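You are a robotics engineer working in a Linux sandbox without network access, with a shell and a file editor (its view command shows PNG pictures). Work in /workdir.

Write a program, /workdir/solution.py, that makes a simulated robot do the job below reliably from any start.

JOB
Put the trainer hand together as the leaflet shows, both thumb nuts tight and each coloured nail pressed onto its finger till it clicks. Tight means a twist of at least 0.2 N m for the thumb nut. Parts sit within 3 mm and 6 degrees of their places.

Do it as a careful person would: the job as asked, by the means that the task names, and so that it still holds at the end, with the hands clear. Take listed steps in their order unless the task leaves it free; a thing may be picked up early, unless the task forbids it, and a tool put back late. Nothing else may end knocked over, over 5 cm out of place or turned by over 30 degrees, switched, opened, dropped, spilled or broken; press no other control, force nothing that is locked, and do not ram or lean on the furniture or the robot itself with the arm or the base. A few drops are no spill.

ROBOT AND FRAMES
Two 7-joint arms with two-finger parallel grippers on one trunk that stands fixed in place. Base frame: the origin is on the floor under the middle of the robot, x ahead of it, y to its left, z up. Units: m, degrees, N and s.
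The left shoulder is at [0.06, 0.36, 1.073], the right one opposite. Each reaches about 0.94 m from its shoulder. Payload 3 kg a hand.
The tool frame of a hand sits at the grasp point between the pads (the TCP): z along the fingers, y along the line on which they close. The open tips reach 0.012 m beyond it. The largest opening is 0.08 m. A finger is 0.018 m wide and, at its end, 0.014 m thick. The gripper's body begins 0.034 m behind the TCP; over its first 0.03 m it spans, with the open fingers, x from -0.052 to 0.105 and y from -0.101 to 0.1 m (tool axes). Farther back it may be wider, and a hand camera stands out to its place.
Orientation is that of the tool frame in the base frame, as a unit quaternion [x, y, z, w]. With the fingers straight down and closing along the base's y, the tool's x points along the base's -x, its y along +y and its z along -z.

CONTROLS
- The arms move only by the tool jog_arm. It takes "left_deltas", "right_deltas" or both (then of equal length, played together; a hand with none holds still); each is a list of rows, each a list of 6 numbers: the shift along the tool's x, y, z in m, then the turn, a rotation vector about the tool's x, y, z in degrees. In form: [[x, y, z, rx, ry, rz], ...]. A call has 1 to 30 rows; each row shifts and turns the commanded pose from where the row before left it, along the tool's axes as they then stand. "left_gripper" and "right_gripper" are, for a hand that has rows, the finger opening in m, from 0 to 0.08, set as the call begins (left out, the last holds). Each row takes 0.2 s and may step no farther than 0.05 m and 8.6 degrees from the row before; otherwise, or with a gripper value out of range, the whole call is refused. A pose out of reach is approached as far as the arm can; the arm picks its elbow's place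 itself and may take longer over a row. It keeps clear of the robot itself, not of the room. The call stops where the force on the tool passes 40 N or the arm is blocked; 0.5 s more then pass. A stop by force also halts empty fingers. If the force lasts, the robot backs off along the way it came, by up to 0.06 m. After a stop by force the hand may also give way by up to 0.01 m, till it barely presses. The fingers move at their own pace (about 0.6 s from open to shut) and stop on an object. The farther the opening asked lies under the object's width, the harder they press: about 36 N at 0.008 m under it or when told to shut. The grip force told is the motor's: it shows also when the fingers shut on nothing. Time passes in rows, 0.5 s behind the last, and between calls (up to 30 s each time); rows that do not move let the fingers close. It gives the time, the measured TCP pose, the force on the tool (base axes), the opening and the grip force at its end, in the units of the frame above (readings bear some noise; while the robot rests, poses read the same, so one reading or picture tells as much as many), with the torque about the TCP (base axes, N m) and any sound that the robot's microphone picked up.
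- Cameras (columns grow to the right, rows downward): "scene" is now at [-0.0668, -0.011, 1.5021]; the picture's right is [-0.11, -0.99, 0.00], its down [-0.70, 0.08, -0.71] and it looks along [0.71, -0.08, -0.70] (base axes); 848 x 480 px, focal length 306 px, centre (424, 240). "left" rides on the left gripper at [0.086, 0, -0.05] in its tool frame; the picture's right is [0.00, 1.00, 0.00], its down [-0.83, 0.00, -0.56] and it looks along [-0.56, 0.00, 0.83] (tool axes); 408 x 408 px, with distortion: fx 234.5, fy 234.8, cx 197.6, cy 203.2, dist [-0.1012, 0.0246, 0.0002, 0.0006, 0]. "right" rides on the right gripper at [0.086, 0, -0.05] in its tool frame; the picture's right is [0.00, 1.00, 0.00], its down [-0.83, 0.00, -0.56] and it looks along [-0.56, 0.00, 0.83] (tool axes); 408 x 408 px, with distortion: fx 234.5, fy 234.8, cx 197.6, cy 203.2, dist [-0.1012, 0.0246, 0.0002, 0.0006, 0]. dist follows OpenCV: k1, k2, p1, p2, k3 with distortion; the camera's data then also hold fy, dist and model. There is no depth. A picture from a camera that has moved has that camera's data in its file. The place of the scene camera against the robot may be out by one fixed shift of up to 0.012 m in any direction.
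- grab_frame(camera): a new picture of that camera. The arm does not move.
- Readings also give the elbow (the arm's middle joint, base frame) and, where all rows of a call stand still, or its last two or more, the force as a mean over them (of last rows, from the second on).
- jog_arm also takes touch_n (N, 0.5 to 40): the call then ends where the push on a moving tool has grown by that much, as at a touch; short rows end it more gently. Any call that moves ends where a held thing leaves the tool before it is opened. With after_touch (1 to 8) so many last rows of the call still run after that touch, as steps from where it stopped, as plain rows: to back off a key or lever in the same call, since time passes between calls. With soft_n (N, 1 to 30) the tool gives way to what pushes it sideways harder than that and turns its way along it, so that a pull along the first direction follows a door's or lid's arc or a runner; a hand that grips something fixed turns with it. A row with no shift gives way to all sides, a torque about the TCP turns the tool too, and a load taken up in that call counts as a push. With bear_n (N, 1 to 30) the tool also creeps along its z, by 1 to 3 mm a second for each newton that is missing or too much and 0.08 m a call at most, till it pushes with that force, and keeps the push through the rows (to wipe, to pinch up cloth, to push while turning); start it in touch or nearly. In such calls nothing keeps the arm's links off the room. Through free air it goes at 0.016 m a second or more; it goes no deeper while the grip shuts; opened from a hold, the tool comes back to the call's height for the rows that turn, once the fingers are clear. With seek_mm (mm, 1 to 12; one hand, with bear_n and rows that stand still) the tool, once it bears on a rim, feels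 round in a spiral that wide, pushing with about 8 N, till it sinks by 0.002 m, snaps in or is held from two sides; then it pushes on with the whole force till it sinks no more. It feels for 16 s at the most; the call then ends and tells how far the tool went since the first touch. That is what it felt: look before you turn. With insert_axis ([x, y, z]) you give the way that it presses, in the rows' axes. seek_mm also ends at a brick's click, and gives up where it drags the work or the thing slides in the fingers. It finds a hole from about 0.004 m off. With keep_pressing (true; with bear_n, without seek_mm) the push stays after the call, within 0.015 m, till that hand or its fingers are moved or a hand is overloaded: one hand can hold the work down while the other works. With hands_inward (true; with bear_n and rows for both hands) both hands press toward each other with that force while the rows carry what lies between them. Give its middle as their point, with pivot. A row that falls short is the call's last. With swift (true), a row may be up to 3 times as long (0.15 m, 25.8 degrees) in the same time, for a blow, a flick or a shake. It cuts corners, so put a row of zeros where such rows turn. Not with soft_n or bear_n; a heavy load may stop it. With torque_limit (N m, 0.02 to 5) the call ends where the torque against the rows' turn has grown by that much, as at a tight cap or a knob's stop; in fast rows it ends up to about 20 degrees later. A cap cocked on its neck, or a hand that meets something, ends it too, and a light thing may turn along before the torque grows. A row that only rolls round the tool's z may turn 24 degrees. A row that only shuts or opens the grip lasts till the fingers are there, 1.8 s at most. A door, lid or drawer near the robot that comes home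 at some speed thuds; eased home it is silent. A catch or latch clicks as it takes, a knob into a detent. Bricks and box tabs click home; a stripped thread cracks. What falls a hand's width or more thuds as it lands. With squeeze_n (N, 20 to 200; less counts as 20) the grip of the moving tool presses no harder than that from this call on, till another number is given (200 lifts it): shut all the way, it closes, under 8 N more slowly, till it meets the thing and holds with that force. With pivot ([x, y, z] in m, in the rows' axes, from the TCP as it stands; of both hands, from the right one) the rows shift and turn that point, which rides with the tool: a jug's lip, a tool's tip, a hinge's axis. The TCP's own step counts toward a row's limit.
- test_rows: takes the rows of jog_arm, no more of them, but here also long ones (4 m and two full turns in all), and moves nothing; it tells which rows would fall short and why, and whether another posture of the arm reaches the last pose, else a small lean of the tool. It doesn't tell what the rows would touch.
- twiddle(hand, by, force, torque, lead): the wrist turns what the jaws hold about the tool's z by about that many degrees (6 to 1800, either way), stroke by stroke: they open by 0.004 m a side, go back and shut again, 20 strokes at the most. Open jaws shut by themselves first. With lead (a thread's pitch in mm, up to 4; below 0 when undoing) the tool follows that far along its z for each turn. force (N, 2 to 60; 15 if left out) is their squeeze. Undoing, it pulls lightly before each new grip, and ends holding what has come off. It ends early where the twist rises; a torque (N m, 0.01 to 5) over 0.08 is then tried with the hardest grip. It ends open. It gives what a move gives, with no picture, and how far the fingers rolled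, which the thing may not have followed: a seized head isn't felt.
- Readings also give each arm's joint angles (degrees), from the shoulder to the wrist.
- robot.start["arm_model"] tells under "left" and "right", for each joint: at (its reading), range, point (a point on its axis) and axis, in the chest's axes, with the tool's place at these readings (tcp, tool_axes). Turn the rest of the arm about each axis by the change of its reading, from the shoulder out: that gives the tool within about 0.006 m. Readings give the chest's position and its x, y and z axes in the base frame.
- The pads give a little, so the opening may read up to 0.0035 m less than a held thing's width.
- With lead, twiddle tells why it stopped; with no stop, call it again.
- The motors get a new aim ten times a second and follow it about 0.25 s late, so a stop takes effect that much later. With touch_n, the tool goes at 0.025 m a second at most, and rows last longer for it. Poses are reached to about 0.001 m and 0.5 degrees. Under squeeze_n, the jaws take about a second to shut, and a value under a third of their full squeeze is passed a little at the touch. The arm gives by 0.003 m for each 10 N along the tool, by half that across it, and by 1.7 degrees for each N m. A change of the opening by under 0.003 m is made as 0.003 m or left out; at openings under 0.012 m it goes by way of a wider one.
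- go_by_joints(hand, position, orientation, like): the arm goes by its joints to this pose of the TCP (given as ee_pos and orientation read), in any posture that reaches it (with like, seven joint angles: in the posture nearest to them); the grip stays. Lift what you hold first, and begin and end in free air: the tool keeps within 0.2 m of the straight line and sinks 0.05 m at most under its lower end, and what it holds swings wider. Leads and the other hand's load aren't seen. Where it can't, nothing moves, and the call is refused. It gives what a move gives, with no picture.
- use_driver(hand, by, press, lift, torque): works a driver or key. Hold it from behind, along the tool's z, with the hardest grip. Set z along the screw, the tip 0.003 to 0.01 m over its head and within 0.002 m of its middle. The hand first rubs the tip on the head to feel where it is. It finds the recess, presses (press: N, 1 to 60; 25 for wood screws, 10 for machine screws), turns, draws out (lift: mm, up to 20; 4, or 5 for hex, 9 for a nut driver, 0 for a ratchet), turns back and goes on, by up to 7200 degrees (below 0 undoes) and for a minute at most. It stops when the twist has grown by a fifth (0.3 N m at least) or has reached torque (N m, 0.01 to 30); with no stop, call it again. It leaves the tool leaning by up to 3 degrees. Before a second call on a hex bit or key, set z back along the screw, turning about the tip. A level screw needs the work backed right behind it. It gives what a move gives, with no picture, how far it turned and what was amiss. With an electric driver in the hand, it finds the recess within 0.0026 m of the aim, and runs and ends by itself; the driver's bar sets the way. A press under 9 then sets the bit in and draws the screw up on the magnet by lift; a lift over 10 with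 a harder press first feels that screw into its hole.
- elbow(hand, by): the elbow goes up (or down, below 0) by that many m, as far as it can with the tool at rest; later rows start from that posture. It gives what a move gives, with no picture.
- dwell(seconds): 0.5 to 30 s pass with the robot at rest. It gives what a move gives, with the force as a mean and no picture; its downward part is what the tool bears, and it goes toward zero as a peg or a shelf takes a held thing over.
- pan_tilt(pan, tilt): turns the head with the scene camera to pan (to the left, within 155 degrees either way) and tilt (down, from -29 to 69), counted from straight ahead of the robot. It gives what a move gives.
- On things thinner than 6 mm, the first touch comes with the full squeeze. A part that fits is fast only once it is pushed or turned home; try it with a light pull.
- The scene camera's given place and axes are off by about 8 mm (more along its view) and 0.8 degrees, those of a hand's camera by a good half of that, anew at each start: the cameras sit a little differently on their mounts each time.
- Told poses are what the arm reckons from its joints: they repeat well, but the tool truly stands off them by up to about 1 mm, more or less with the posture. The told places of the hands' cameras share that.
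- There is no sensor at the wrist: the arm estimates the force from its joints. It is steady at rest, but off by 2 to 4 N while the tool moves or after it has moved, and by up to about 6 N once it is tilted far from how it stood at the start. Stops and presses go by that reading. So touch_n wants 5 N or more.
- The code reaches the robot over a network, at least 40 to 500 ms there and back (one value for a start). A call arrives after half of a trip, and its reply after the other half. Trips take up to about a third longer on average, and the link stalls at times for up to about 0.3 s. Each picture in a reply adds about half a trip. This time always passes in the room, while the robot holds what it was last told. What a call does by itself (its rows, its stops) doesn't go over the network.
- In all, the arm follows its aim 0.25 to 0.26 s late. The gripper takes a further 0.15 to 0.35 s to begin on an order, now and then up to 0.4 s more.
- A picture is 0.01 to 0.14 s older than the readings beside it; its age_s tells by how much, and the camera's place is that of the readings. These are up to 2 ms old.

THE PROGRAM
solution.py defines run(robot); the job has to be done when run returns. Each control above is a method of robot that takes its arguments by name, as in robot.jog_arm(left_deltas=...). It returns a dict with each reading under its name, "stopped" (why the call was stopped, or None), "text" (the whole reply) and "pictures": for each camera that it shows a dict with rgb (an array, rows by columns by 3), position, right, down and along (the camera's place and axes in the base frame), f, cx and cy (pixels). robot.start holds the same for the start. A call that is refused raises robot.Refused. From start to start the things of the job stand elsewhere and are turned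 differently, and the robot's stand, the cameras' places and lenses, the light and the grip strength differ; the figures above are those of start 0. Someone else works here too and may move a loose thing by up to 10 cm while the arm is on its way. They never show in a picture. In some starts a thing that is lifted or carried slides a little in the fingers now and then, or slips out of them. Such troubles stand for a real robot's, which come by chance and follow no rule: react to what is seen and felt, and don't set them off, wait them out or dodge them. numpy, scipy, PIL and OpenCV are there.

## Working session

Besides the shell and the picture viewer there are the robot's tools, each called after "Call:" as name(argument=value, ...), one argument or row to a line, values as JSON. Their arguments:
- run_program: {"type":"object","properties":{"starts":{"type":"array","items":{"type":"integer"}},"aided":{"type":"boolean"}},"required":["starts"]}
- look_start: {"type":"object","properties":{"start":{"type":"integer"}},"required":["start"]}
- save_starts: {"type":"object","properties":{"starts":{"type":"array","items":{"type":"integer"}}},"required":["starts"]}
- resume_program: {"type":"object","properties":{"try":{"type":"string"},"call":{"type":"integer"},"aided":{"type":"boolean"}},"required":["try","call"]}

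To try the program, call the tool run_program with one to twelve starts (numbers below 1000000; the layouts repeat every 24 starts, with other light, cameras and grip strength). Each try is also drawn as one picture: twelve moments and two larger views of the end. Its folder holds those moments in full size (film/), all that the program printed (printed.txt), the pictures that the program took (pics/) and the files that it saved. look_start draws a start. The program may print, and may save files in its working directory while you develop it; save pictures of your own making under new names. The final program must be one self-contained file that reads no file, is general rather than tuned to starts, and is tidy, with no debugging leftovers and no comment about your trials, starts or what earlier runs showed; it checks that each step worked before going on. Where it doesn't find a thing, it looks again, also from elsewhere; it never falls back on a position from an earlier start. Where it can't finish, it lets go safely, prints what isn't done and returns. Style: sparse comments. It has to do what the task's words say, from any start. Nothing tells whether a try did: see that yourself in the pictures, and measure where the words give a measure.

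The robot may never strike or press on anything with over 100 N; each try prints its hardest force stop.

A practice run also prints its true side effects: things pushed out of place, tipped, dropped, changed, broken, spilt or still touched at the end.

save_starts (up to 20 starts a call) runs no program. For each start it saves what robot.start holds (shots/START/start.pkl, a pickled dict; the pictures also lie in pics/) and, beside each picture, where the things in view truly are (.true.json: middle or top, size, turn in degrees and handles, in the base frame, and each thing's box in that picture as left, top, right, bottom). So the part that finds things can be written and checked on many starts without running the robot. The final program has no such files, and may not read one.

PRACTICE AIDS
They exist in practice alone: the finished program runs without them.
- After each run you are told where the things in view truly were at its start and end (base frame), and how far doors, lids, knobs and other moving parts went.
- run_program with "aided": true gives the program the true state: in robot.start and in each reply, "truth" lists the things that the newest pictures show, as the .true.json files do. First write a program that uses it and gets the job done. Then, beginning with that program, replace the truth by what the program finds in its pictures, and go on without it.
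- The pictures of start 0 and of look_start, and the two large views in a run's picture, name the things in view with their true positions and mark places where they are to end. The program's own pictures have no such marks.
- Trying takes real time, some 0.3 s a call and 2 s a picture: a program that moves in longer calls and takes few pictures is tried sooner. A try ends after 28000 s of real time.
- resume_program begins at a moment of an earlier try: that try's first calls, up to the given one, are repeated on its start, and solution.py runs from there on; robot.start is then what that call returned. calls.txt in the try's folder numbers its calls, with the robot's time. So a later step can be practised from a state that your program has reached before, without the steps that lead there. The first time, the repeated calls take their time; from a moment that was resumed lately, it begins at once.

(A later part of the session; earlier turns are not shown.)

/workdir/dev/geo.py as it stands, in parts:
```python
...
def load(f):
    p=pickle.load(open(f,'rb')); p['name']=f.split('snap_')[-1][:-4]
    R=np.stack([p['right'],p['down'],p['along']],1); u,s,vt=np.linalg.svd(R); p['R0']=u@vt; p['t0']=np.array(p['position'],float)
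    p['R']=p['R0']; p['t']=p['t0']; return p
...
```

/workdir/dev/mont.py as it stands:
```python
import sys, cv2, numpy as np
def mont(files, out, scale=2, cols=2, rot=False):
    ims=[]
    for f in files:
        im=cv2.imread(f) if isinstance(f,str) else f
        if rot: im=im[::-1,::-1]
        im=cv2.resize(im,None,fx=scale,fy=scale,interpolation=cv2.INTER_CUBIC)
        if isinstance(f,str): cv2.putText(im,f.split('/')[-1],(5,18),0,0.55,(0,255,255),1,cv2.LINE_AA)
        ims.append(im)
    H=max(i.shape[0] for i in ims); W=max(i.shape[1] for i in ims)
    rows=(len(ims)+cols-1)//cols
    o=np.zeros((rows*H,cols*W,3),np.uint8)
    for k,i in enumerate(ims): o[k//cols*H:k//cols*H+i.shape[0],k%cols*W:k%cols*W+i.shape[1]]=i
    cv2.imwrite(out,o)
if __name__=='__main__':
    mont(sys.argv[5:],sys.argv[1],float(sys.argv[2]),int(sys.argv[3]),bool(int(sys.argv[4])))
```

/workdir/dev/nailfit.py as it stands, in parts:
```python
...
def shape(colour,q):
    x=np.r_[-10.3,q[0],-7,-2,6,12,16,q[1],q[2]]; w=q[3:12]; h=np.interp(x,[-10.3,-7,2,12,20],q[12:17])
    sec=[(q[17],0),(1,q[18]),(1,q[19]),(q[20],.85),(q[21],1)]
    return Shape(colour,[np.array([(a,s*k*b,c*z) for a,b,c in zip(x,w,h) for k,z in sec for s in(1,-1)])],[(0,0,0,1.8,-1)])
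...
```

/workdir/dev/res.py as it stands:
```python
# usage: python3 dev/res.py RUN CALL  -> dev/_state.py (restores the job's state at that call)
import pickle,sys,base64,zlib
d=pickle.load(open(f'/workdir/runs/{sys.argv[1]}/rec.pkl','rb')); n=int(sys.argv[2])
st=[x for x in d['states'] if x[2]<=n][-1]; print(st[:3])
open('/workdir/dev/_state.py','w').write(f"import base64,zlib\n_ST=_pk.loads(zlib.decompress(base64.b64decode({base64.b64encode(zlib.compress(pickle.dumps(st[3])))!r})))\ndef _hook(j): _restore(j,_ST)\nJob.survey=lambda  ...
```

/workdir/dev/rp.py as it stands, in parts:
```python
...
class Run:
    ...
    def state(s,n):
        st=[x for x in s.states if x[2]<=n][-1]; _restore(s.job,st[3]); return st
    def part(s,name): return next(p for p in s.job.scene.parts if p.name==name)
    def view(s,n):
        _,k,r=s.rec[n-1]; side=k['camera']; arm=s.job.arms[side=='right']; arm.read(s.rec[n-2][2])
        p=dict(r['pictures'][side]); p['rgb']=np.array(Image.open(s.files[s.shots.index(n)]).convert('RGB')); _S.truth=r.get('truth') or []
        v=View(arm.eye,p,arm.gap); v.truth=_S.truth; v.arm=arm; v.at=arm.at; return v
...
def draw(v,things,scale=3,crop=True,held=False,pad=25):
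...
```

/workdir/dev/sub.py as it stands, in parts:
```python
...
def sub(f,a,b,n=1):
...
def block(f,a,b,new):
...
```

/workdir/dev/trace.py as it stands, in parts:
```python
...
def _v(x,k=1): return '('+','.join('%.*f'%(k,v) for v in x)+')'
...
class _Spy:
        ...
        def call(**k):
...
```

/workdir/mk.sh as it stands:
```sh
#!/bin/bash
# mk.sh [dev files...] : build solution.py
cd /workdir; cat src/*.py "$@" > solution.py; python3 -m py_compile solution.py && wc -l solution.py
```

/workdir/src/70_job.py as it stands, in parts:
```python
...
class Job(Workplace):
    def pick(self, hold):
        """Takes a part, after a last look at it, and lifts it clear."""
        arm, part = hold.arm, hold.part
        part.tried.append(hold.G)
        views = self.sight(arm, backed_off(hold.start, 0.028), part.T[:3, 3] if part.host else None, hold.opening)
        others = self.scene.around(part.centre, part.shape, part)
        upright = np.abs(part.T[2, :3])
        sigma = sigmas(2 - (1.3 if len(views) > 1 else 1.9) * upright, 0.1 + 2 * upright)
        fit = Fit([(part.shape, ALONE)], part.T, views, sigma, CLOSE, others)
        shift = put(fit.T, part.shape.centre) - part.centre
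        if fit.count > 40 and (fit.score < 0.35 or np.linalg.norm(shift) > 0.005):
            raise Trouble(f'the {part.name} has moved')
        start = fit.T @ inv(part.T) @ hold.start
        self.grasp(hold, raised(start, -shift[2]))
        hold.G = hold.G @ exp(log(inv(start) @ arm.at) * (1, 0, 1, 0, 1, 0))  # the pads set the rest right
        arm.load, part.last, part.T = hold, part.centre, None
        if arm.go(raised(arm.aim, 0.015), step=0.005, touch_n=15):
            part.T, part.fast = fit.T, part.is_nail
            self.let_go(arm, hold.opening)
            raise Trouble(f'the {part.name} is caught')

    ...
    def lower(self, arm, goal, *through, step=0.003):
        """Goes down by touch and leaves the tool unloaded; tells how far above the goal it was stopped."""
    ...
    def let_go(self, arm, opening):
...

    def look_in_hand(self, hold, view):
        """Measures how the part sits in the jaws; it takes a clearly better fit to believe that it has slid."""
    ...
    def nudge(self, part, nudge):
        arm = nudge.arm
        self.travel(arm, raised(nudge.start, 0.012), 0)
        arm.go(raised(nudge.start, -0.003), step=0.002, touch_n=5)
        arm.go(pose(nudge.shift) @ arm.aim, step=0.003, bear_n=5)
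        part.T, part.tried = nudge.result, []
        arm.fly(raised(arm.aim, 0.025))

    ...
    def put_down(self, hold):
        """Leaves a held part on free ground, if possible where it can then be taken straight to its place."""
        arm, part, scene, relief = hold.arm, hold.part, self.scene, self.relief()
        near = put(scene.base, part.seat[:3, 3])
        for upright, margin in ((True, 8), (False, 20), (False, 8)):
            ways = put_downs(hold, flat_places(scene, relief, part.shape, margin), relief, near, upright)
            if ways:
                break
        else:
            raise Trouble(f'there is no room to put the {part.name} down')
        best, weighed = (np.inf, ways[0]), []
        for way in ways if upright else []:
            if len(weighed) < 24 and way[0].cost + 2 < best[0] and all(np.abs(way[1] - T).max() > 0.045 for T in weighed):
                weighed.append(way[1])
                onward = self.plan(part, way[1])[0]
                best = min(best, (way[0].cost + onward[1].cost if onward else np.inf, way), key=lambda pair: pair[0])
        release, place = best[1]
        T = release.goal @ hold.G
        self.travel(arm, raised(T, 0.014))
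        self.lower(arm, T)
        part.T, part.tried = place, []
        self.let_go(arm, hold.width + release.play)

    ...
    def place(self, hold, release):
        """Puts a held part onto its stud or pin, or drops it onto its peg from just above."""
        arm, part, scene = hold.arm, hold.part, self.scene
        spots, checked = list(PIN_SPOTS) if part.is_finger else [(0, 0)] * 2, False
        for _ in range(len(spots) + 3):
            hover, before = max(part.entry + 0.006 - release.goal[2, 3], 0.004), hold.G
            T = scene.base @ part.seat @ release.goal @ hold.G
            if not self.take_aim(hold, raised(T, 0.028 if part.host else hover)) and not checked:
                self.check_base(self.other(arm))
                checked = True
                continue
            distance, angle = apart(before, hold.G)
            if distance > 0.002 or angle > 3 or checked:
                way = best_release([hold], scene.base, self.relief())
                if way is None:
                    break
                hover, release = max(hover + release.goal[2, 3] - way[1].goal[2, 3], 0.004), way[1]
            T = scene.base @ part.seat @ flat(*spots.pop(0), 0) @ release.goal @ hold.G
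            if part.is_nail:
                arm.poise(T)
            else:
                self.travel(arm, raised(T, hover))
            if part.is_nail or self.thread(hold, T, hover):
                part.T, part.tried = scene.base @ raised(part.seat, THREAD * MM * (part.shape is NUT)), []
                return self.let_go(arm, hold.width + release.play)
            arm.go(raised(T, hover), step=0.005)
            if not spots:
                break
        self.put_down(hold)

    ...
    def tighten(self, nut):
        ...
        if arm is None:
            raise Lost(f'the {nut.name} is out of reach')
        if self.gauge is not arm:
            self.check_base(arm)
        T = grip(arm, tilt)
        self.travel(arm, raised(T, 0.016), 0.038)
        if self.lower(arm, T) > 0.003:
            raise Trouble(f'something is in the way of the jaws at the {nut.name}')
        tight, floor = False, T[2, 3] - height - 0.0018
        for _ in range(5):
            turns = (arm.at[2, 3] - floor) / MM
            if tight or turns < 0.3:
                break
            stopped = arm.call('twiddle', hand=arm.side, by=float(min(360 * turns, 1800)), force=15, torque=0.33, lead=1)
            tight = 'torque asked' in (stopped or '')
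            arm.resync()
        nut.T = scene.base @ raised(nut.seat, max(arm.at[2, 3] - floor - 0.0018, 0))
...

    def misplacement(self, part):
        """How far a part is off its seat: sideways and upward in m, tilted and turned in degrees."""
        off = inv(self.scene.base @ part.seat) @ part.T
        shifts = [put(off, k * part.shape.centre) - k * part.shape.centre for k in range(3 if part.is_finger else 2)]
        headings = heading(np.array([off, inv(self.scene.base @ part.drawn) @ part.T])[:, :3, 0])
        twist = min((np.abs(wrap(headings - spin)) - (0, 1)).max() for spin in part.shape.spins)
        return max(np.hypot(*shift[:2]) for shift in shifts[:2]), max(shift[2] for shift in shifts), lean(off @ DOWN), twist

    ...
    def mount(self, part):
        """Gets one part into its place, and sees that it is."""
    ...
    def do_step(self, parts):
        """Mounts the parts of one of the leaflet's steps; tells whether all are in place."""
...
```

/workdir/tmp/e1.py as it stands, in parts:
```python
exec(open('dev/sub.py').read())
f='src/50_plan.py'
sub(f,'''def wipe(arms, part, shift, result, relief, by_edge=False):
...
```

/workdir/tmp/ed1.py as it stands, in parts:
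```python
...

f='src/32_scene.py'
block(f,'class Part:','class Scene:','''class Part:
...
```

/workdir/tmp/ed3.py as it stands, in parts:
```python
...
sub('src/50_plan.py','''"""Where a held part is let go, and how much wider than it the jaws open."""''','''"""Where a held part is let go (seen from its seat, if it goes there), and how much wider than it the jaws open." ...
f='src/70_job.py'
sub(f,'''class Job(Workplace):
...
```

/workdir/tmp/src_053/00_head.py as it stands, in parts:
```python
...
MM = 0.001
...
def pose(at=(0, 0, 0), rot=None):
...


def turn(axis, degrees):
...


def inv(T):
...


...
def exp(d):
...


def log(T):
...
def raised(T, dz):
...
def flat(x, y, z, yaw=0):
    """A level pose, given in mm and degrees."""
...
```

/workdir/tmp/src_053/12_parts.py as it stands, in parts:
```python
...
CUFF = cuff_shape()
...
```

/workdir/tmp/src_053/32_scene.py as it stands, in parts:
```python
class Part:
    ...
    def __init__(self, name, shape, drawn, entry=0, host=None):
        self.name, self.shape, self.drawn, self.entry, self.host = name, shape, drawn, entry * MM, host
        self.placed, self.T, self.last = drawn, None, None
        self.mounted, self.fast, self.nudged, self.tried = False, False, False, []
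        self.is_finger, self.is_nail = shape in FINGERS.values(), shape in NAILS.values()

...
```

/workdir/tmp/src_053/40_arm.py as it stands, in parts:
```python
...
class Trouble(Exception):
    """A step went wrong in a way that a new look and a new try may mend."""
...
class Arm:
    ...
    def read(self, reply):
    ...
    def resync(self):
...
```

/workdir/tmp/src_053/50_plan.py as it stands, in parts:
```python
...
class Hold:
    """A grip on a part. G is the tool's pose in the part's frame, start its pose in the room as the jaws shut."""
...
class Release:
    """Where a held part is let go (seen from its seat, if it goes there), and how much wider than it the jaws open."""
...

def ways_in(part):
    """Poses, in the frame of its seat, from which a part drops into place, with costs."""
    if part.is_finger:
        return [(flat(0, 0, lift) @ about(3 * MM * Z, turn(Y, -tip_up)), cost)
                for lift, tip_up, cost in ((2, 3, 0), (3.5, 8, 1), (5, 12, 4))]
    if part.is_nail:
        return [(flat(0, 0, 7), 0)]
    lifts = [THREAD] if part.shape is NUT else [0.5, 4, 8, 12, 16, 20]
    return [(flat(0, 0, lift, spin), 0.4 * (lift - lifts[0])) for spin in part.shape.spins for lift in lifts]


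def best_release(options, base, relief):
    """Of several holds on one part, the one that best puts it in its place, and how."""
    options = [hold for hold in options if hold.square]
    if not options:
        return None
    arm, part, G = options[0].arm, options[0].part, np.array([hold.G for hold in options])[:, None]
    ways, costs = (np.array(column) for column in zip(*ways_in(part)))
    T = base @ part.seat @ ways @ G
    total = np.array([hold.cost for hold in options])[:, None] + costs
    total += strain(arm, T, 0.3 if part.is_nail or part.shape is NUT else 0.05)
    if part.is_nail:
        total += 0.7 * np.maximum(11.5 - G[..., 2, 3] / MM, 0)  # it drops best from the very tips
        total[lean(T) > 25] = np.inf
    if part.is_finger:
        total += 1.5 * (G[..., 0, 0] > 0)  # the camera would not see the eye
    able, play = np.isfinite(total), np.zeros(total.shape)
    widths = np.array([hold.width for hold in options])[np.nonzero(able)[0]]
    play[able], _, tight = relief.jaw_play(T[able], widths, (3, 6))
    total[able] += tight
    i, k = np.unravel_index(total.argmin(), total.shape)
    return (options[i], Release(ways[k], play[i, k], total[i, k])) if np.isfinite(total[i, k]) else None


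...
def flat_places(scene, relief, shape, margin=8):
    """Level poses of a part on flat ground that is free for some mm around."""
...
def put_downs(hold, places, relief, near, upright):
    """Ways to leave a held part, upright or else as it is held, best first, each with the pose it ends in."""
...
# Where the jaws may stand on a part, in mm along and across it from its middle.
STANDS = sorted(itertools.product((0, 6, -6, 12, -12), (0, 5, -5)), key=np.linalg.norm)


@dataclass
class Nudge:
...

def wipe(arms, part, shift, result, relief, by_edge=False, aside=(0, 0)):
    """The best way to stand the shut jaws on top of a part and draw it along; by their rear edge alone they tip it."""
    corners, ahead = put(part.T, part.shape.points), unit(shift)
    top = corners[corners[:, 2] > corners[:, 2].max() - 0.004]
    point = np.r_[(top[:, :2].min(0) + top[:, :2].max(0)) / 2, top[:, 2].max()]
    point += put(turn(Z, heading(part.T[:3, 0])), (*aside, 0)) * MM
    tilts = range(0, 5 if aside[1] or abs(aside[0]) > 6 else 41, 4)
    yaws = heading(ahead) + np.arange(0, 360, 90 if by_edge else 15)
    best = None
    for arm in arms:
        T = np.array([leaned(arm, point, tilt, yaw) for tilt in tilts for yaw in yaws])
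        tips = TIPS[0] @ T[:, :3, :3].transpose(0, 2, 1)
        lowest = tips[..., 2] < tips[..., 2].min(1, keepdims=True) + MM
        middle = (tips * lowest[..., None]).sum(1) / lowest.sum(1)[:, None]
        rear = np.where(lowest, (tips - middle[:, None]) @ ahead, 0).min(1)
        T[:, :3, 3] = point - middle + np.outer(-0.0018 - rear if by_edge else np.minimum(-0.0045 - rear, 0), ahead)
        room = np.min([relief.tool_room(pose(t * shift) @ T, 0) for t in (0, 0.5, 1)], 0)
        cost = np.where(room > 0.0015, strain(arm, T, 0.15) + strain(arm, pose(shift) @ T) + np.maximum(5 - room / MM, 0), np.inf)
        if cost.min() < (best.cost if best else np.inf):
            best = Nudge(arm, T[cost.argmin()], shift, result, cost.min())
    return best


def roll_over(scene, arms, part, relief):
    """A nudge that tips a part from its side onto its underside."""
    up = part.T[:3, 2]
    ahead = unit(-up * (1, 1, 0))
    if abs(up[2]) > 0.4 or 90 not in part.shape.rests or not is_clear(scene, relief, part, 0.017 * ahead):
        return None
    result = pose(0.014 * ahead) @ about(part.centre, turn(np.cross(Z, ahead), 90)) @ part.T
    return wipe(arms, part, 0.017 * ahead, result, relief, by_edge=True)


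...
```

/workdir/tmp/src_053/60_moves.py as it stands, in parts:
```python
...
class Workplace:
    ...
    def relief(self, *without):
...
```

```bash
cd /workdir && ls runs/053_start120 runs/053_start120/film
```

```text
runs/053_start120:
calls.txt
film
film.png
pics
printed.txt
rec.pkl
solution.py
trace.txt

runs/053_start120/film:
00_0s.png
01_10s.png
02_28s.png
03_38s.png
04_86s.png
05_98s.png
06_117s.png
07_138s.png
08_162s.png
09_182s.png
10_220s.png
11_243s.png
```

```bash
cd /workdir && grep -h "~ twiddle" runs/05[0-3]_*/trace.txt runs/04[4-9]_*/trace.txt 2>/dev/null | sed -E "s/.*\} //; s/ F \(.*//; s/[0-9.]+/N/g" | sort | uniq -c | sort -rn | head; grep -n -B3 -A8 "on nothing" runs/053_start125/trace.txt | cut -c1-250
```

```text
    135 None 
     66 the twist at the wrist rose to the torque asked for 
      2 the jaws are shut, and hold nothing 
      1 the grip shut on nothing 
181- 429   919  inspect rear nut True score0.65 n219 area190 err(0.5,-0.8,1.1) yaw0.0 tilt 1/0 seat(1.0,8.2,1.4,7.9)
182- 432   992   ~ twiddle {'by': 1800.0} None  F (1,1,-1) z87.6 gap39.4 [1060.0]
183- 433  1056   ~ twiddle {'by': 1800.0} None  F (2,1,-2) z87.1 gap37.4 [900.0]
184: 434  1104   ~ twiddle {'by': 1800.0} the grip shut on nothing  F (2,2,-1) z84.8 gap0.0 [301.0]
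185- 435  1106   ~ twiddle {'by': 1800.0} the jaws are shut, and hold nothing  F (2,2,-1) z84.8 gap0.0 [0.0]
186- 436  1108   ~ twiddle {'by': 1800.0} the jaws are shut, and hold nothing  F (2,1,-1) z84.8 gap0.0 [0.0]
187- 438  1111  tighten False
188- 442  1117   track_base False score0.14 n1015 err(-8.0,-8.2,0.0) yaw-2.4 tilt 0/0
189- 446  1122   track_base True score0.67 n2068 err(0.8,-0.5,0.0) yaw0.1 tilt 0/0
190- 450  1126    track_base True score0.62 n924 err(0.0,0.3,0.0) yaw0.1 tilt 0/0
191- 450  1126   inspect rear nut False score0.47 n127 area116 true (742,24,803)t0 (794,44,808)t0
192- 450  1126  inspect rear nut False score0.47 n127 area116 true (742,24,803)t0 (794,44,808)t0
```

```bash
cd /workdir && cat > dev/t52.py <<'EOF'
exec(open('/workdir/dev/rp.py').read())
import sys
for name in sorted(glob.glob('/workdir/runs/05[13]_start*')):
    d=pickle.load(open(name+'/rec.pkl','rb')); rec=d['rec']
    out=[]
    for i,(n,k,r) in enumerate(rec):
        if n=='twiddle':
            h=k['hand']; p0=np.array(rec[i-1][2][h+'_ee_pos']); p1=np.array(r[h+'_ee_pos'])
            rolled=[b for a,b in r.items() if 'rolled' in a][0]
            first=rec[i-1][0]!='twiddle'
            out.append(('\n   %s %s j%s'%(h[0],_v(p0/MM,0),_v(rec[i-1][2][h+'_joint angles'],0)) if first else '')+' d%s r%d'%(_v((p1-p0)/MM),rolled))
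    print(name[-12:],''.join(out))
EOF
python3 dev/t52.py | cut -c1-200
```

```text
051_start108 
   l (710,-17,819) j(22,56,12,71,-12,55,-39) d(0.7,-0.5,-1.4) r1060 d(-0.1,0.3,-0.7) r900 d(0.2,-0.5,-0.2) r184
   r (768,-18,823) j(19,65,13,54,-13,63,-40) d(-1.5,0.0,-2.9) r1050 d(0.0,0.0,-1.9) r900 d(-0.2,-0.3,-0.5) r223
051_start109 
   l (705,17,819) j(17,52,15,79,-15,51,-38) d(1.0,-0.3,-2.2) r1070 d(-0.1,-0.5,-0.5) r900 d(-0.1,0.6,0.3) r418
   l (761,16,825) j(19,63,12,57,-12,62,-40) d(0.5,-2.1,-2.8) r1060 d(0.0,0.8,-1.3) r900 d(0.1,-0.3,-0.5) r248
051_start110 
   r (711,-94,819) j(5,48,21,88,-21,48,-33) d(0.8,0.8,-2.3) r1070 d(-0.5,-0.6,-1.9) r890 d(0.0,-0.2,-0.3) r222
   r (763,-93,825) j(10,56,16,71,-16,55,-37) d(-0.2,1.7,-2.5) r1050 d(-0.2,-0.4,-3.1) r900 d(0.1,0.5,-0.9) r446
051_start111 
   l (708,-21,818) j(21,56,14,71,-14,54,-38) d(-0.1,-1.5,-1.8) r1060 d(-0.1,0.0,-1.2) r900 d(-0.1,-0.1,0.5) r223
051_start112 
   l (711,-20,819) j(20,56,14,71,-15,54,-38) d(0.8,-1.6,-2.9) r1060 d(-0.1,0.2,-2.1) r900 d(-0.2,0.1,-0.2) r279
   r (766,-26,824) j(16,63,16,57,-17,62,-38) d(0.6,0.2,-0.8) r1050 d(-0.4,-0.1,-2.4) r900 d(0.0,-0.3,-0.1) r248
051_start113 
051_start114 
   l (704,11,820) j(16,52,16,79,-16,51,-37) d(1.5,-0.1,-3.6) r1070 d(-0.4,0.3,-2.8) r890 d(-0.4,0.0,0.4) r661
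   l (761,14,825) j(21,63,10,57,-10,61,-41) d(0.7,-1.4,-2.0) r1060 d(0.0,0.0,-1.6) r900 d(-0.2,0.0,-0.1) r222
051_start115 
   l (730,-2,820) j(20,58,14,67,-14,56,-39) d(-0.3,1.2,-3.3) r1060 d(0.5,-1.1,-2.4) r900 d(-0.3,0.3,-0.5) r184
   l (724,53,825) j(13,52,16,79,-16,52,-36) d(-0.2,0.8,-3.2) r1070 d(-0.4,0.1,-2.9) r900 d(0.3,-0.3,-0.3) r212
051_start116 
   l (724,-63,820) j(22,67,21,52,-22,64,-38) d(1.0,-0.2,-1.6) r1060 d(0.1,-0.9,-3.1) r890 d(-0.3,0.0,-0.4) r248
   r (779,-50,824) j(20,63,7,56,-7,61,-42) d(0.8,0.2,-2.0) r1050 d(-0.3,-0.3,-2.8) r900 d(0.4,-0.2,-0.6) r255
051_start117 
   l (705,11,819) j(16,52,17,79,-17,51,-37) d(0.6,-1.2,-2.8) r1070 d(-0.5,0.3,-1.7) r900 d(-0.4,0.6,-0.9) r219
   l (760,12,824) j(20,63,12,56,-12,61,-40) d(0.7,-2.0,-1.8) r1060 d(0.3,-0.2,-2.4) r900 d(-0.1,0.0,-0.9) r229
051_start118 
   l (721,-30,820) j(23,59,12,64,-12,57,-40) d(0.2,-0.2,-2.2) r1060 d(0.2,-0.3,-2.0) r900 d(-0.8,0.5,-0.6) r230
   r (774,-41,824) j(17,64,13,56,-13,62,-40) d(1.0,-0.3,-3.0) r1050 d(-0.3,-0.3,-2.6) r900 d(0.2,0.1,-0.4) r249
051_start119 
053_start120 
053_start121 
   l (730,35,819) j(16,54,14,74,-14,53,-38) d(0.2,0.5,-2.8) r1060 d(-0.1,0.1,-1.5) r900 d(0.4,-0.4,-0.5) r307
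   l (781,54,823) j(16,64,13,56,-13,62,-40) d(0.8,-0.3,-2.4) r1060 d(-0.4,0.2,-2.2) r900 d(-0.4,0.0,-1.3) r256
053_start122 
   l (705,15,818) j(16,52,15,79,-16,51,-37) d(0.3,-0.2,1.0) r1070 d(-0.2,0.4,0.1) r900 d(-0.1,-0.3,0.1) r279
   l (760,14,824) j(19,63,12,57,-13,61,-40) d(0.4,-0.8,-0.6) r1060 d(0.0,0.0,-0.4) r900 d(-0.4,-0.4,0.4) r418
053_start123 
   l (708,-61,820) j(26,61,12,62,-12,59,-40) d(-0.1,0.6,-1.6) r1060 d(0.2,-0.7,-2.5) r900 d(-0.1,0.0,-0.4) r286
   r (763,-58,826) j(17,58,10,66,-10,57,-41) d(0.6,-1.1,-3.1) r1060 d(-0.1,0.2,-2.4) r890 d(-0.1,-0.5,-0.5) r223
053_start124 
   l (715,-66,819) j(27,63,10,57,-10,60,-41) d(0.9,1.0,-2.0) r1060 d(0.0,-0.2,-0.2) r900 d(-0.2,-0.1,-0.3) r213
   r (772,-65,824) j(14,60,14,63,-15,58,-39) d(-0.4,0.5,-4.1) r1050 d(0.4,-1.4,-3.7) r900 d(-1.4,0.1,-0.2) r256
053_start125 
   l (734,13,819) j(18,57,13,69,-14,56,-39) d(0.7,1.0,-0.4) r1060 d(-0.4,0.5,-1.8) r900 d(0.3,-0.7,-0.6) r222
   l (786,30,825) j(19,64,10,55,-11,57,-41) d(-0.1,1.6,2.8) r1060 d(0.6,-0.6,-0.5) r900 d(-6.4,-3.5,-2.3) r301 d(0.0,0.0,0.0) r0 d(0.0,-0.1,0.0) r0
   l (794,43,817) j(18,66,10,54,-11,58,-41) d(0.5,0.3,1.8) r428
053_start126 
   l (719,-46,819) j(24,62,14,61,-14,59,-39) d(0.6,0.4,-2.3) r1060 d(-0.2,0.4,-3.3) r900 d(0.1,-0.2,-0.9) r184
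   r (773,-38,826) j(17,64,13,56,-14,62,-40) d(1.2,0.3,-2.3) r1050 d(0.0,-0.4,-0.6) r900 d(-0.3,0.3,-0.4) r248
053_start127 
   l (718,-31,819) j(22,59,13,65,-13,57,-39) d(1.1,0.5,-3.7) r1060 d(-0.2,0.5,-3.2) r900 d(0.1,0.1,0.0) r504 d(0.0,-0.2,-0.4) r95
   r (774,-37,824) j(18,64,12,55,-12,62,-40) d(0.7,-1.5,-1.6) r1050 d(-0.1,-0.2,-2.8) r900 d(-0.8,0.0,-0.4) r256
053_start128 
   l (721,-52,821) j(26,62,10,59,-10,60,-41) d(1.5,-0.7,-3.4) r1060 d(0.1,0.7,-1.1) r900 d(-0.5,-1.1,-1.3) r340
   r (776,-40,826) j(18,64,11,55,-11,62,-41) d(0.5,-2.5,-2.6) r1050 d(-0.8,-0.6,-1.0) r900 d(-0.3,0.1,-0.7) r572
053_start129 
   l (714,32,819) j(16,52,15,79,-15,51,-38) d(0.8,-0.8,-0.6) r1070 d(0.0,0.1,-0.2) r900 d(-0.4,-0.6,0.1) r283
   l (769,34,824) j(22,62,5,58,-5,60,-43) d(0.2,-1.5,-2.0) r1060 d(0.7,-0.2,-0.5) r900 d(-0.2,-0.1,-1.0) r264
053_start130 
   l (701,14,819) j(17,51,15,80,-15,51,-37) d(-0.2,-0.1,-3.5) r1070 d(-0.6,-0.1,-3.4) r900 d(0.1,-0.9,-0.6) r184
   l (756,14,825) j(17,62,16,59,-17,61,-38) d(0.4,-0.6,-4.3) r1060 d(-0.8,-0.7,-2.6) r900 d(0.4,-0.6,-1.5) r241
053_start131 
   l (724,-15,820) j(23,58,10,67,-10,56,-41) d(0.2,-0.2,-1.4) r1060 d(-0.4,0.0,-0.8) r900 d(0.1,-0.5,0.3) r385
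   r (775,-37,824) j(18,64,11,55,-11,62,-40) d(-0.6,0.3,-3.6) r1050 d(0.1,0.9,-2.5) r900 d(0.4,-1.1,-1.4) r248
```

```bash
cd /workdir && python3 - <<'EOF'
import pickle
d=pickle.load(open('/workdir/runs/053_start125/rec.pkl','rb'))
for i in (431,432,433):
    n,k,r=d['rec'][i]; print(n,k,{a:b for a,b in r.items() if a not in('truth','pictures') and not a.startswith(('right','chest'))})
EOF
grep -n -A22 "mount cuff" runs/053_start124/trace.txt | cut -c1-220
```

```text
twiddle {'hand': 'left', 'by': 1800.0, 'force': 15, 'torque': 0.33, 'lead': 1} {'stopped': None, 'time_s': 991.6, 'left_ee_pos': [0.7863, 0.0317, 0.8276], 'left_orientation': [0.907, -0.42, 0.033, 0.002], 'left_force': [1.3, 1.4, -0.9], 'left_mean force': [1.31, 1.44, -0.91], 'left_ft_torque': [-0.08, 0.11, 0.02], 'left_finger_gap': 0.0394, 'left_grasp_force': 0.2, 'left_joint angles': [8.2, 67.7, 30.6, 54.1, -31.9, 61.2, -194.1], 'left_elbow': [0.37, 0.273, 1.127], 'head pan, tilt': [4.6, 44.2], 'fingers rolled': 1060.0, 'strokes': 7}
twiddle {'hand': 'left', 'by': 1800.0, 'force': 15, 'torque': 0.33, 'lead': 1} {'stopped': None, 'time_s': 1056.0, 'left_ee_pos': [0.7869, 0.0311, 0.8271], 'left_orientation': [0.906, -0.422, 0.03, 0.007], 'left_force': [1.9, 1.1, -1.5], 'left_mean force': [2.02, 1.09, -1.39], 'left_ft_torque': [-0.19, 0.18, 0.06], 'left_finger_gap': 0.0374, 'left_grasp_force': 0.0, 'left_joint angles': [8.4, 68.5, 30.9, 52.8, -31.5, 62.1, -195.0], 'left_elbow': [0.3699, 0.2709, 1.1229], 'head pan, tilt': [4.6, 44.2], 'fingers rolled': 900.0, 'strokes': 6}
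twiddle {'hand': 'left', 'by': 1800.0, 'force': 15, 'torque': 0.33, 'lead': 1} {'stopped': 'the grip shut on nothing', 'time_s': 1103.9, 'left_ee_pos': [0.7805, 0.0276, 0.8248], 'left_orientation': [0.858, 0.514, 0.002, 0.028], 'left_force': [1.7, 1.5, -1.1], 'left_mean force': [1.66, 1.46, -1.07], 'left_ft_torque': [-0.11, 0.16, 0.0], 'left_finger_gap': 0.0, 'left_grasp_force': 17.7, 'left_joint angles': [15.8, 64.5, 15.8, 55.3, -14.6, 59.0, -88.4], 'left_elbow': [0.3611, 0.2518, 1.137], 'head pan, tilt': [4.6, 44.2], 'fingers rolled': 301.0, 'strokes': 3}
125: 302   524 mount cuff
126- 306   530  inspect cuff True score0.88 n395 area1747 err(-0.4,-0.2,-0.6) yaw0.5 tilt 8/8 at(674,358,754) gap0.65
127- 306   530   pick cuff l G(0,3,20) lean24/23 open12 room2.5 c1.7
128- 308   533    grasp look score0.89 n213 corr(0.8,-0.3,-0.0)
129- 311   539    grasp gap59.7 F(1,-0,1)
130- 312   540   place lift0.5 lean23 play6 c3.4
131- 315   546     look_in_hand score0.38/0.67/0.69 n150 moved(-0.2,0.6,-2.6)(9.5,-0.4,0.1) err(1.0,0.3,-1.9) yaw0.2 tilt 10/0
132- 318   552    thread False off(0.3,-0.4,3.4) F(1,1,6) | hover base 0.75 n272 miss(1.4,-3.1)
133- 322   556     look_in_hand score0.66/0.69/0.70 n153 moved(-0.1,-1.1,-0.1)(0.3,-0.0,0.1) err(3.4,-0.7,-3.3) yaw0.1 tilt 0/9
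134- 325   562    thread False off(0.2,0.2,3.3) F(1,0,5) | hover base 0.73 n185 miss(0.5,-3.6)
135- 326   563    put_down cuff l G(0,7,22) lean24/32 open12 room2.5 c1.7
136- 331   574    put_down at(630,-200,750)
137- 338   586  inspect cuff False score0.00 n375 area-1949 true (628,-275,750)t0
138- 342   592  inspect cuff False score0.00 n405 area-1877 true (628,-275,750)t0
139- 350   603  inspect cuff True score0.87 n371 area1845 err(-0.2,1.0,-0.2) yaw0.3 tilt 1/0 at(628,-274,750) gap0.80
140- 354   609   track_base True score0.66 n1933 err(0.3,0.2,0.0) yaw-0.1 tilt 0/0
141- 354   609   pick cuff r G(0,0,23) lean1/0 open12 room7.1 c1.8
142- 356   614    grasp look score0.91 n219 corr(0.0,-0.1,0.0)
143- 359   620    grasp gap59.4 F(0,0,-0)
144- 360   622   place lift0.5 lean0 play6 c2.3
145- 363   627     look_in_hand score0.60/0.61/0.61 n170 moved(0.0,0.3,-0.1)(0.7,0.2,-0.1) err(0.1,0.0,-1.0) yaw0.3 tilt 1/0
146- 366   633    thread True off(0.1,0.4,0.7) F(-1,-1,-0) | hover base 0.68 n440 miss(-0.1,0.4)
147- 372   640   track_base True score0.66 n550 err(0.8,-0.8,0.0) yaw0.3 tilt 0/0
```

```bash
cd /workdir && cat > dev/t53.py <<'EOF'
exec(open('/workdir/dev/rp.py').read())
r=Run('053_start124'); ims=[]
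for n in (315,322,363):
    st=r.state(n); G=st[4]; v=r.view(n); p=r.part('cuff')
    h=Hold(v.arm,p,G,0.0596,0); r.job.look_in_hand(h,v)
    ims.append(cv2.resize(draw(v,[(CUFF,inv(G),(0,255,0)),(CUFF,inv(h.G),(255,0,0))],crop=False,held=True),None,fx=.55,fy=.55,interpolation=cv2.INTER_AREA))
cv2.imwrite('/workdir/tmp/t53.png',np.hstack(ims))
EOF
python3 dev/t53.py
```

```text
(no output)
```

View /workdir/tmp/t53.png

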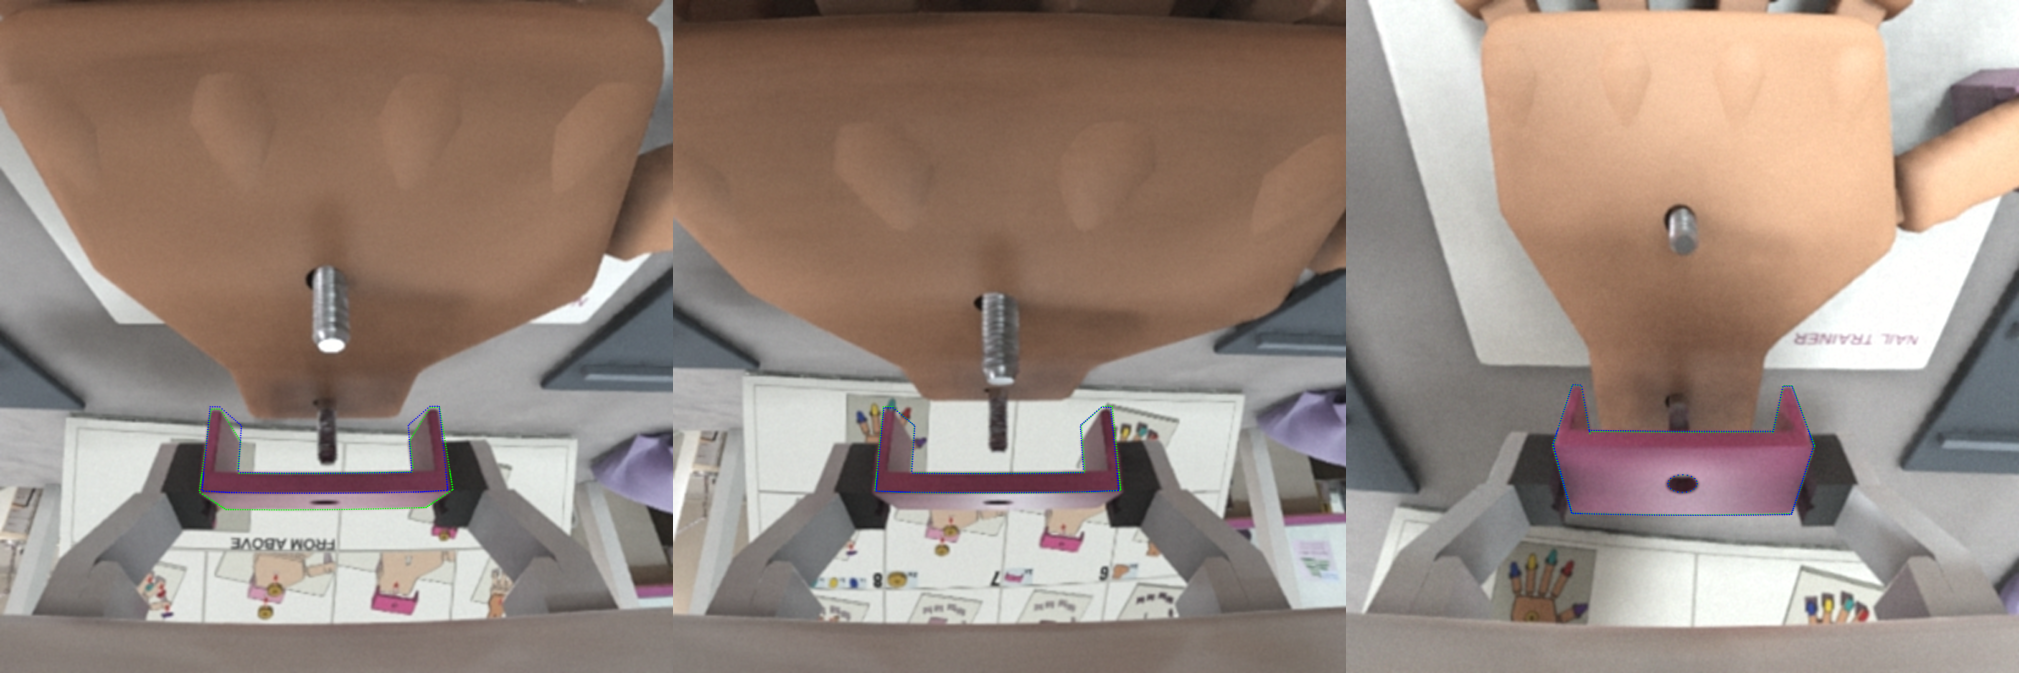

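```bash
cd /workdir && python3 - <<'EOF'
exec(open('dev/sub.py').read())
P,J='src/50_plan.py','src/70_job.py'
sub(P,'''def ways_in(part):
''','''def ways_in(part, tilts):
''')
sub(P,'''    return [(flat(0, 0, lift, spin), 0.4 * (lift - lifts[0])) for spin in part.shape.spins for lift in lifts]
''','''    return [(flat(0, 0, lift, spin) @ turn(X, tilt), 0.4 * (lift - lifts[0]) + 2 * abs(tilt))
            for spin in part.shape.spins for lift in lifts for tilt in tilts if abs(tilt) < lift]
''')
sub(P,"def best_release(options, base, relief):","def best_release(options, base, relief, tilts=(0,)):")
sub(P,"zip(*ways_in(part))","zip(*ways_in(part, tilts))")
sub(J,"way = best_release([hold], scene.base, self.relief())","way = best_release([hold], scene.base, self.relief(), (0, 2, -2, 4, -4))")
sub(J,'''        hold.G = hold.G @ exp(log(inv(start) @ arm.at) * (1, 0, 1, 0, 1, 0))  # the pads set the rest right
        arm.load, part.last, part.T = hold, part.centre, None
''','''        hold.G = hold.G @ exp(log(inv(start) @ arm.at) * (1, 0, 1, 0, 1, 0))  # the pads set the rest right
        arm.load, hold.start, part.last, part.T = hold, arm.at, part.centre, None
''')
sub(J,'''        for upright, margin in ((True, 8), (False, 20), (False, 8)):
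            ways = put_downs(hold, flat_places(scene, relief, part.shape, margin), relief, near, upright)
            if ways:
                break
        else:
            raise Trouble(f'there is no room to put the {part.name} down')
''','''        for upright, margin in ((True, 8), (True, 2), (False, 20), (False, 8)):
            ways = put_downs(hold, flat_places(scene, relief, part.shape, margin), relief, near, upright)
            if ways:
                break
        else:
            if hold.start is None:
                raise Trouble(f'there is no room to put the {part.name} down')
            taken_from = hold.start @ inv(hold.G)
            ways = [(Release(taken_from, hold.opening - hold.width, 0), taken_from)]
''')
block(J,"        tight, floor = False, T[2, 3] - height - 0.0018","    def misplacement",'''        sunk = 0
        for _ in range(7):
            degrees = min(360 * (height - sunk) / MM + 540, 760)
            stopped = arm.call('twiddle', hand=arm.side, by=float(degrees), force=15, torque=0.33, lead=1)
            sunk = min(sunk + arm.reply['fingers rolled'] / 360 * MM, height)
            arm.resync()
            if stopped:
                break
            self.lower(arm, pose(T[:3, 3] - sunk * Z, arm.aim[:3, :3]))  # the jaws creep on the nut
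        nut.T = scene.base @ raised(nut.seat, height - sunk)
        self.let_go(arm, 0.038)
        return 'torque asked' in (stopped or '')

''')
# roll-over: the edge of the jaws stands further forward with each try
sub(P,'''def wipe(arms, part, shift, result, relief, by_edge=False, aside=(0, 0)):
    """The best way to stand the shut jaws on top of a part and draw it along; by their rear edge alone they tip it."""
''','''def wipe(arms, part, shift, result, relief, edge=None, aside=(0, 0)):
    """The best way to stand the shut jaws on a part and draw it along; to tip it, their rear edge stands at edge."""
''')
sub(P,"np.arange(0, 360, 90 if by_edge else 15)","np.arange(0, 360, 90 if edge else 15)")
sub(P,"np.outer(-0.0018 - rear if by_edge else","np.outer(edge - rear if edge else")
sub(P,"return wipe(arms, part, 0.017 * ahead, result, relief, by_edge=True)","return wipe(arms, part, 0.017 * ahead, result, relief, edge=TIPPING_EDGES[part.nudges % 3] * MM)")
sub(P,'''key=np.linalg.norm)

''','''key=np.linalg.norm)
TIPPING_EDGES = (-1.8, -0.4, 0.8)

''')
sub(J,'''        part.T, part.tried = nudge.result, []
''','''        part.T, part.tried, part.nudges = nudge.result, [], part.nudges + 1
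''')
sub('src/32_scene.py',"        self.mounted, self.fast, self.nudged, self.tried = False, False, False, []\n","        self.mounted, self.fast, self.nudged, self.nudges, self.tried = False, False, False, 0, []\n")
EOF
grep -n "by_edge" src/*.py; python3 dev/res.py 053_start120 116; cat > tmp/cfg.py <<'EOF'
def _asm(j): j.do_step(j.scene.steps[1])
Job.assemble=_asm
EOF
./mk.sh dev/trace.py dev/_state.py tmp/cfg.py; grep -n "nudge\|mount ring\|put_down at" runs/053_start122/trace.txt | cut -c1-150
```

```text
('pick', 'palm', 116)
2255 solution.py
84: 211   312 mount ring finger
91: 229   333   put_down at(710,-125,750)
93: 233   335   nudge ring finger r shift(-1,-17,-0) lean0 c0.3
101: 254   361   put_down at(710,-125,751)
103: 259   365   nudge ring finger r shift(-1,-17,-0) lean0 c0.3
111: 280   391   put_down at(710,-125,751)
113: 285   394   nudge ring finger r shift(0,-17,0) lean0 c0.4
121: 306   421   put_down at(710,-125,750)
123: 311   424   nudge ring finger r shift(-1,-17,-0) lean0 c0.3
131: 332   450   put_down at(710,-125,751)
133: 337   454   nudge ring finger r shift(-1,-17,-0) lean0 c0.3
143: 358   475 mount ring finger
150: 375   493   put_down at(710,-125,750)
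152: 380   497   nudge ring finger r shift(-0,-17,0) lean0 c0.3
```

Call:
resume_program(
  try="053_start120",
  call=116,
  aided=true,
)

```text
start 120: the program ran to its end; ended at 248 s after 32 calls; force stops 0; side effects: none; picture: runs/054_start120/film.png
truly, at the start (base frame, m): trainer hand base middle [0.79, -0.049, 0.777], turned -101.0 degrees; hand cushion middle [0.88, 0.118, 0.76], turned -90.0 degrees; trainer palm middle [0.878, 0.207, 0.766], turned -90.0 degrees; trainer hand back middle [0.878, 0.308, 0.76], turned -90.0 degrees; wrist cuff middle [0.715, 0.314, 0.755], turned 169.0 degrees; trainer thumb middle [0.788, -0.378, 0.762], turned -89.0 degrees; trainer medium finger middle [0.831, -0.223, 0.76], turned -110.0 degrees; trainer long finger middle [0.788, -0.278, 0.763], turned -89.0 degrees; trainer medium finger middle [0.789, -0.428, 0.763], turned -89.0 degrees; trainer short finger middle [0.787, -0.328, 0.762], turned -89.0 degrees; thumb nut middle [0.724, 0.145, 0.755], turned -45.0 degrees; thumb nut middle [0.789, 0.288, 0.755], turned 94.0 degrees; purple trainer nail middle [0.679, -0.33, 0.763], turned -89.0 degrees; red trainer nail middle [0.68, -0.43, 0.763], turned -89.0 degrees; teal trainer nail middle [0.678, -0.23, 0.763], turned -89.0 degrees; yellow trainer nail middle [0.678, -0.28, 0.763], turned -89.0 degrees
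truly, at the end (base frame, m): trainer hand base middle [0.741, -0.029, 0.777], turned -101.0 degrees; hand cushion middle [0.79, -0.051, 0.759], turned -101.0 degrees; trainer palm middle [0.789, -0.045, 0.775], turned -101.0 degrees; trainer hand back middle [0.878, 0.308, 0.76], turned -90.0 degrees; wrist cuff middle [0.715, 0.314, 0.755], turned 169.0 degrees; trainer thumb middle [0.788, -0.378, 0.762], turned -89.0 degrees; trainer medium finger middle [0.831, -0.223, 0.76], turned -110.0 degrees; trainer long finger middle [0.788, -0.278, 0.763], turned -89.0 degrees; trainer medium finger middle [0.789, -0.428, 0.763], turned -89.0 degrees; trainer short finger middle [0.787, -0.328, 0.762], turned -89.0 degrees; thumb nut middle [0.723, 0.145, 0.755], turned -45.0 degrees; thumb nut middle [0.789, 0.288, 0.755], turned 94.0 degrees; purple trainer nail middle [0.679, -0.33, 0.763], turned -89.0 degrees; red trainer nail middle [0.68, -0.43, 0.763], turned -89.0 degrees; teal trainer nail middle [0.678, -0.23, 0.763], turned -89.0 degrees; yellow trainer nail middle [0.678, -0.28, 0.763], turned -89.0 degrees
Not done: thumb, little finger, middle finger, index finger, ring finger, back, cuff, front nut, rear nut, purple nail, blue nail, teal nail, red nail, yellow nail
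sim 248 s, cpu 1 s, calls 29
```

```bash
cd /workdir && cut -c1-200 runs/054_start120/trace.txt | tail -9; python3 dev/res.py 053_start122 233; cat > tmp/cfg.py <<'EOF'
def _asm(j):
    p=j.scene.steps[2][-1]; p.nudges=1; j.mount(p)
Job.assemble=_asm
EOF
./mk.sh dev/trace.py dev/_state.py tmp/cfg.py
```

```text
   8   210   track_base True score0.85 n1077 err(1.5,-0.1,0.0) yaw-0.1 tilt 0/0
   8   210   pick palm l G(0,47,17) lean30/30 open12 room5.9 c6.5
  10   216    grasp look score0.80 n224 corr(-0.3,-0.2,0.0)
  13   221    grasp gap51.6 F(-0,-2,-0)
  14   222   place lift12.0 lean30 play6 c15.7
  17   226     look_in_hand score0.76/0.79/0.79 n125 moved(-0.2,0.7,-2.2)(2.4,0.3,-0.3) err(-0.1,-0.4,0.5) yaw-0.2 tilt 3/2
  20   232    thread True off(0.4,-0.2,0.2) F(0,-2,0) | hover base 0.98 n37 miss(-0.6,1.8)
  27   243   track_base True score0.71 n387 err(1.7,-0.5,0.0) yaw0.1 tilt 0/0
  27   243  inspect palm True score0.87 n468 area6879 err(0.3,-0.2,-0.5) yaw0.1 tilt 0/0 seat(0.7,-0.2,0.3,0.0)
('bring', 'ring finger', 233)
2256 solution.py
```

Call:
resume_program(
  try="053_start122",
  call=233,
  aided=true,
)

```text
start 122: the program ran to its end; ended at 388 s after 42 calls; force stops 0; side effects: none; picture: runs/055_start122/film.png
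truly, at the start (base frame, m): trainer hand base middle [0.768, -0.022, 0.777], turned -92.0 degrees; hand cushion middle [0.827, 0.192, 0.76], turned -93.0 degrees; trainer palm middle [0.83, 0.281, 0.766], turned -93.0 degrees; trainer hand back middle [0.835, 0.382, 0.76], turned -93.0 degrees; wrist cuff middle [0.659, 0.373, 0.755], turned 127.0 degrees; trainer thumb middle [0.81, -0.36, 0.762], turned -90.0 degrees; trainer medium finger middle [0.777, -0.152, 0.749], turned 178.0 degrees; trainer long finger middle [0.811, -0.26, 0.763], turned -90.0 degrees; trainer medium finger middle [0.638, -0.36, 0.748], turned -5.0 degrees; trainer short finger middle [0.809, -0.31, 0.762], turned -90.0 degrees; thumb nut middle [0.717, 0.267, 0.755], turned 34.0 degrees; thumb nut middle [0.713, 0.205, 0.755], turned 0.0 degrees; purple trainer nail middle [0.701, -0.31, 0.763], turned -90.0 degrees; red trainer nail middle [0.701, -0.41, 0.763], turned -90.0 degrees; teal trainer nail middle [0.701, -0.21, 0.763], turned -90.0 degrees; yellow trainer nail middle [0.701, -0.26, 0.763], turned -90.0 degrees
truly, at the end (base frame, m): trainer hand base middle [0.674, 0.027, 0.777], turned -91.0 degrees; hand cushion middle [0.724, 0.014, 0.759], turned -91.0 degrees; trainer palm middle [0.723, 0.019, 0.775], turned -92.0 degrees; trainer hand back middle [0.835, 0.382, 0.76], turned -93.0 degrees; wrist cuff middle [0.659, 0.373, 0.755], turned 127.0 degrees; trainer thumb middle [0.697, 0.087, 0.781], turned -151.0 degrees; trainer medium finger middle [0.637, 0.0, 0.781], turned -83.0 degrees; trainer long finger middle [0.631, 0.032, 0.781], turned -97.0 degrees; trainer medium finger middle [0.64, 0.062, 0.781], turned -111.0 degrees; trainer short finger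 middle [0.646, -0.027, 0.781], turned -70.0 degrees; thumb nut middle [0.717, 0.267, 0.755], turned 34.0 degrees; thumb nut middle [0.713, 0.205, 0.755], turned 0.0 degrees; purple trainer nail middle [0.701, -0.31, 0.763], turned -90.0 degrees; red trainer nail middle [0.701, -0.41, 0.763], turned -90.0 degrees; teal trainer nail middle [0.701, -0.21, 0.763], turned -90.0 degrees; yellow trainer nail middle [0.701, -0.26, 0.763], turned -90.0 degrees
truly, parts that move: pink mailer front wall turns from 90 (shut) to 0 (open) degrees: 0 at the start, 0 to 0 on the way, 0 at the end; pink mailer right front ear turns from 90 (shut) to 0 (open) degrees: -0 at the start, -0 to -0 on the way, -0 at the end; pink mailer left front ear turns from 90 (shut) to 0 (open) degrees: -0 at the start, -0 to -0 on the way, -0 at the end
Not done: back, cuff, front nut, rear nut, purple nail, blue nail, teal nail, red nail, yellow nail
sim 388 s, cpu 4 s, calls 39
```

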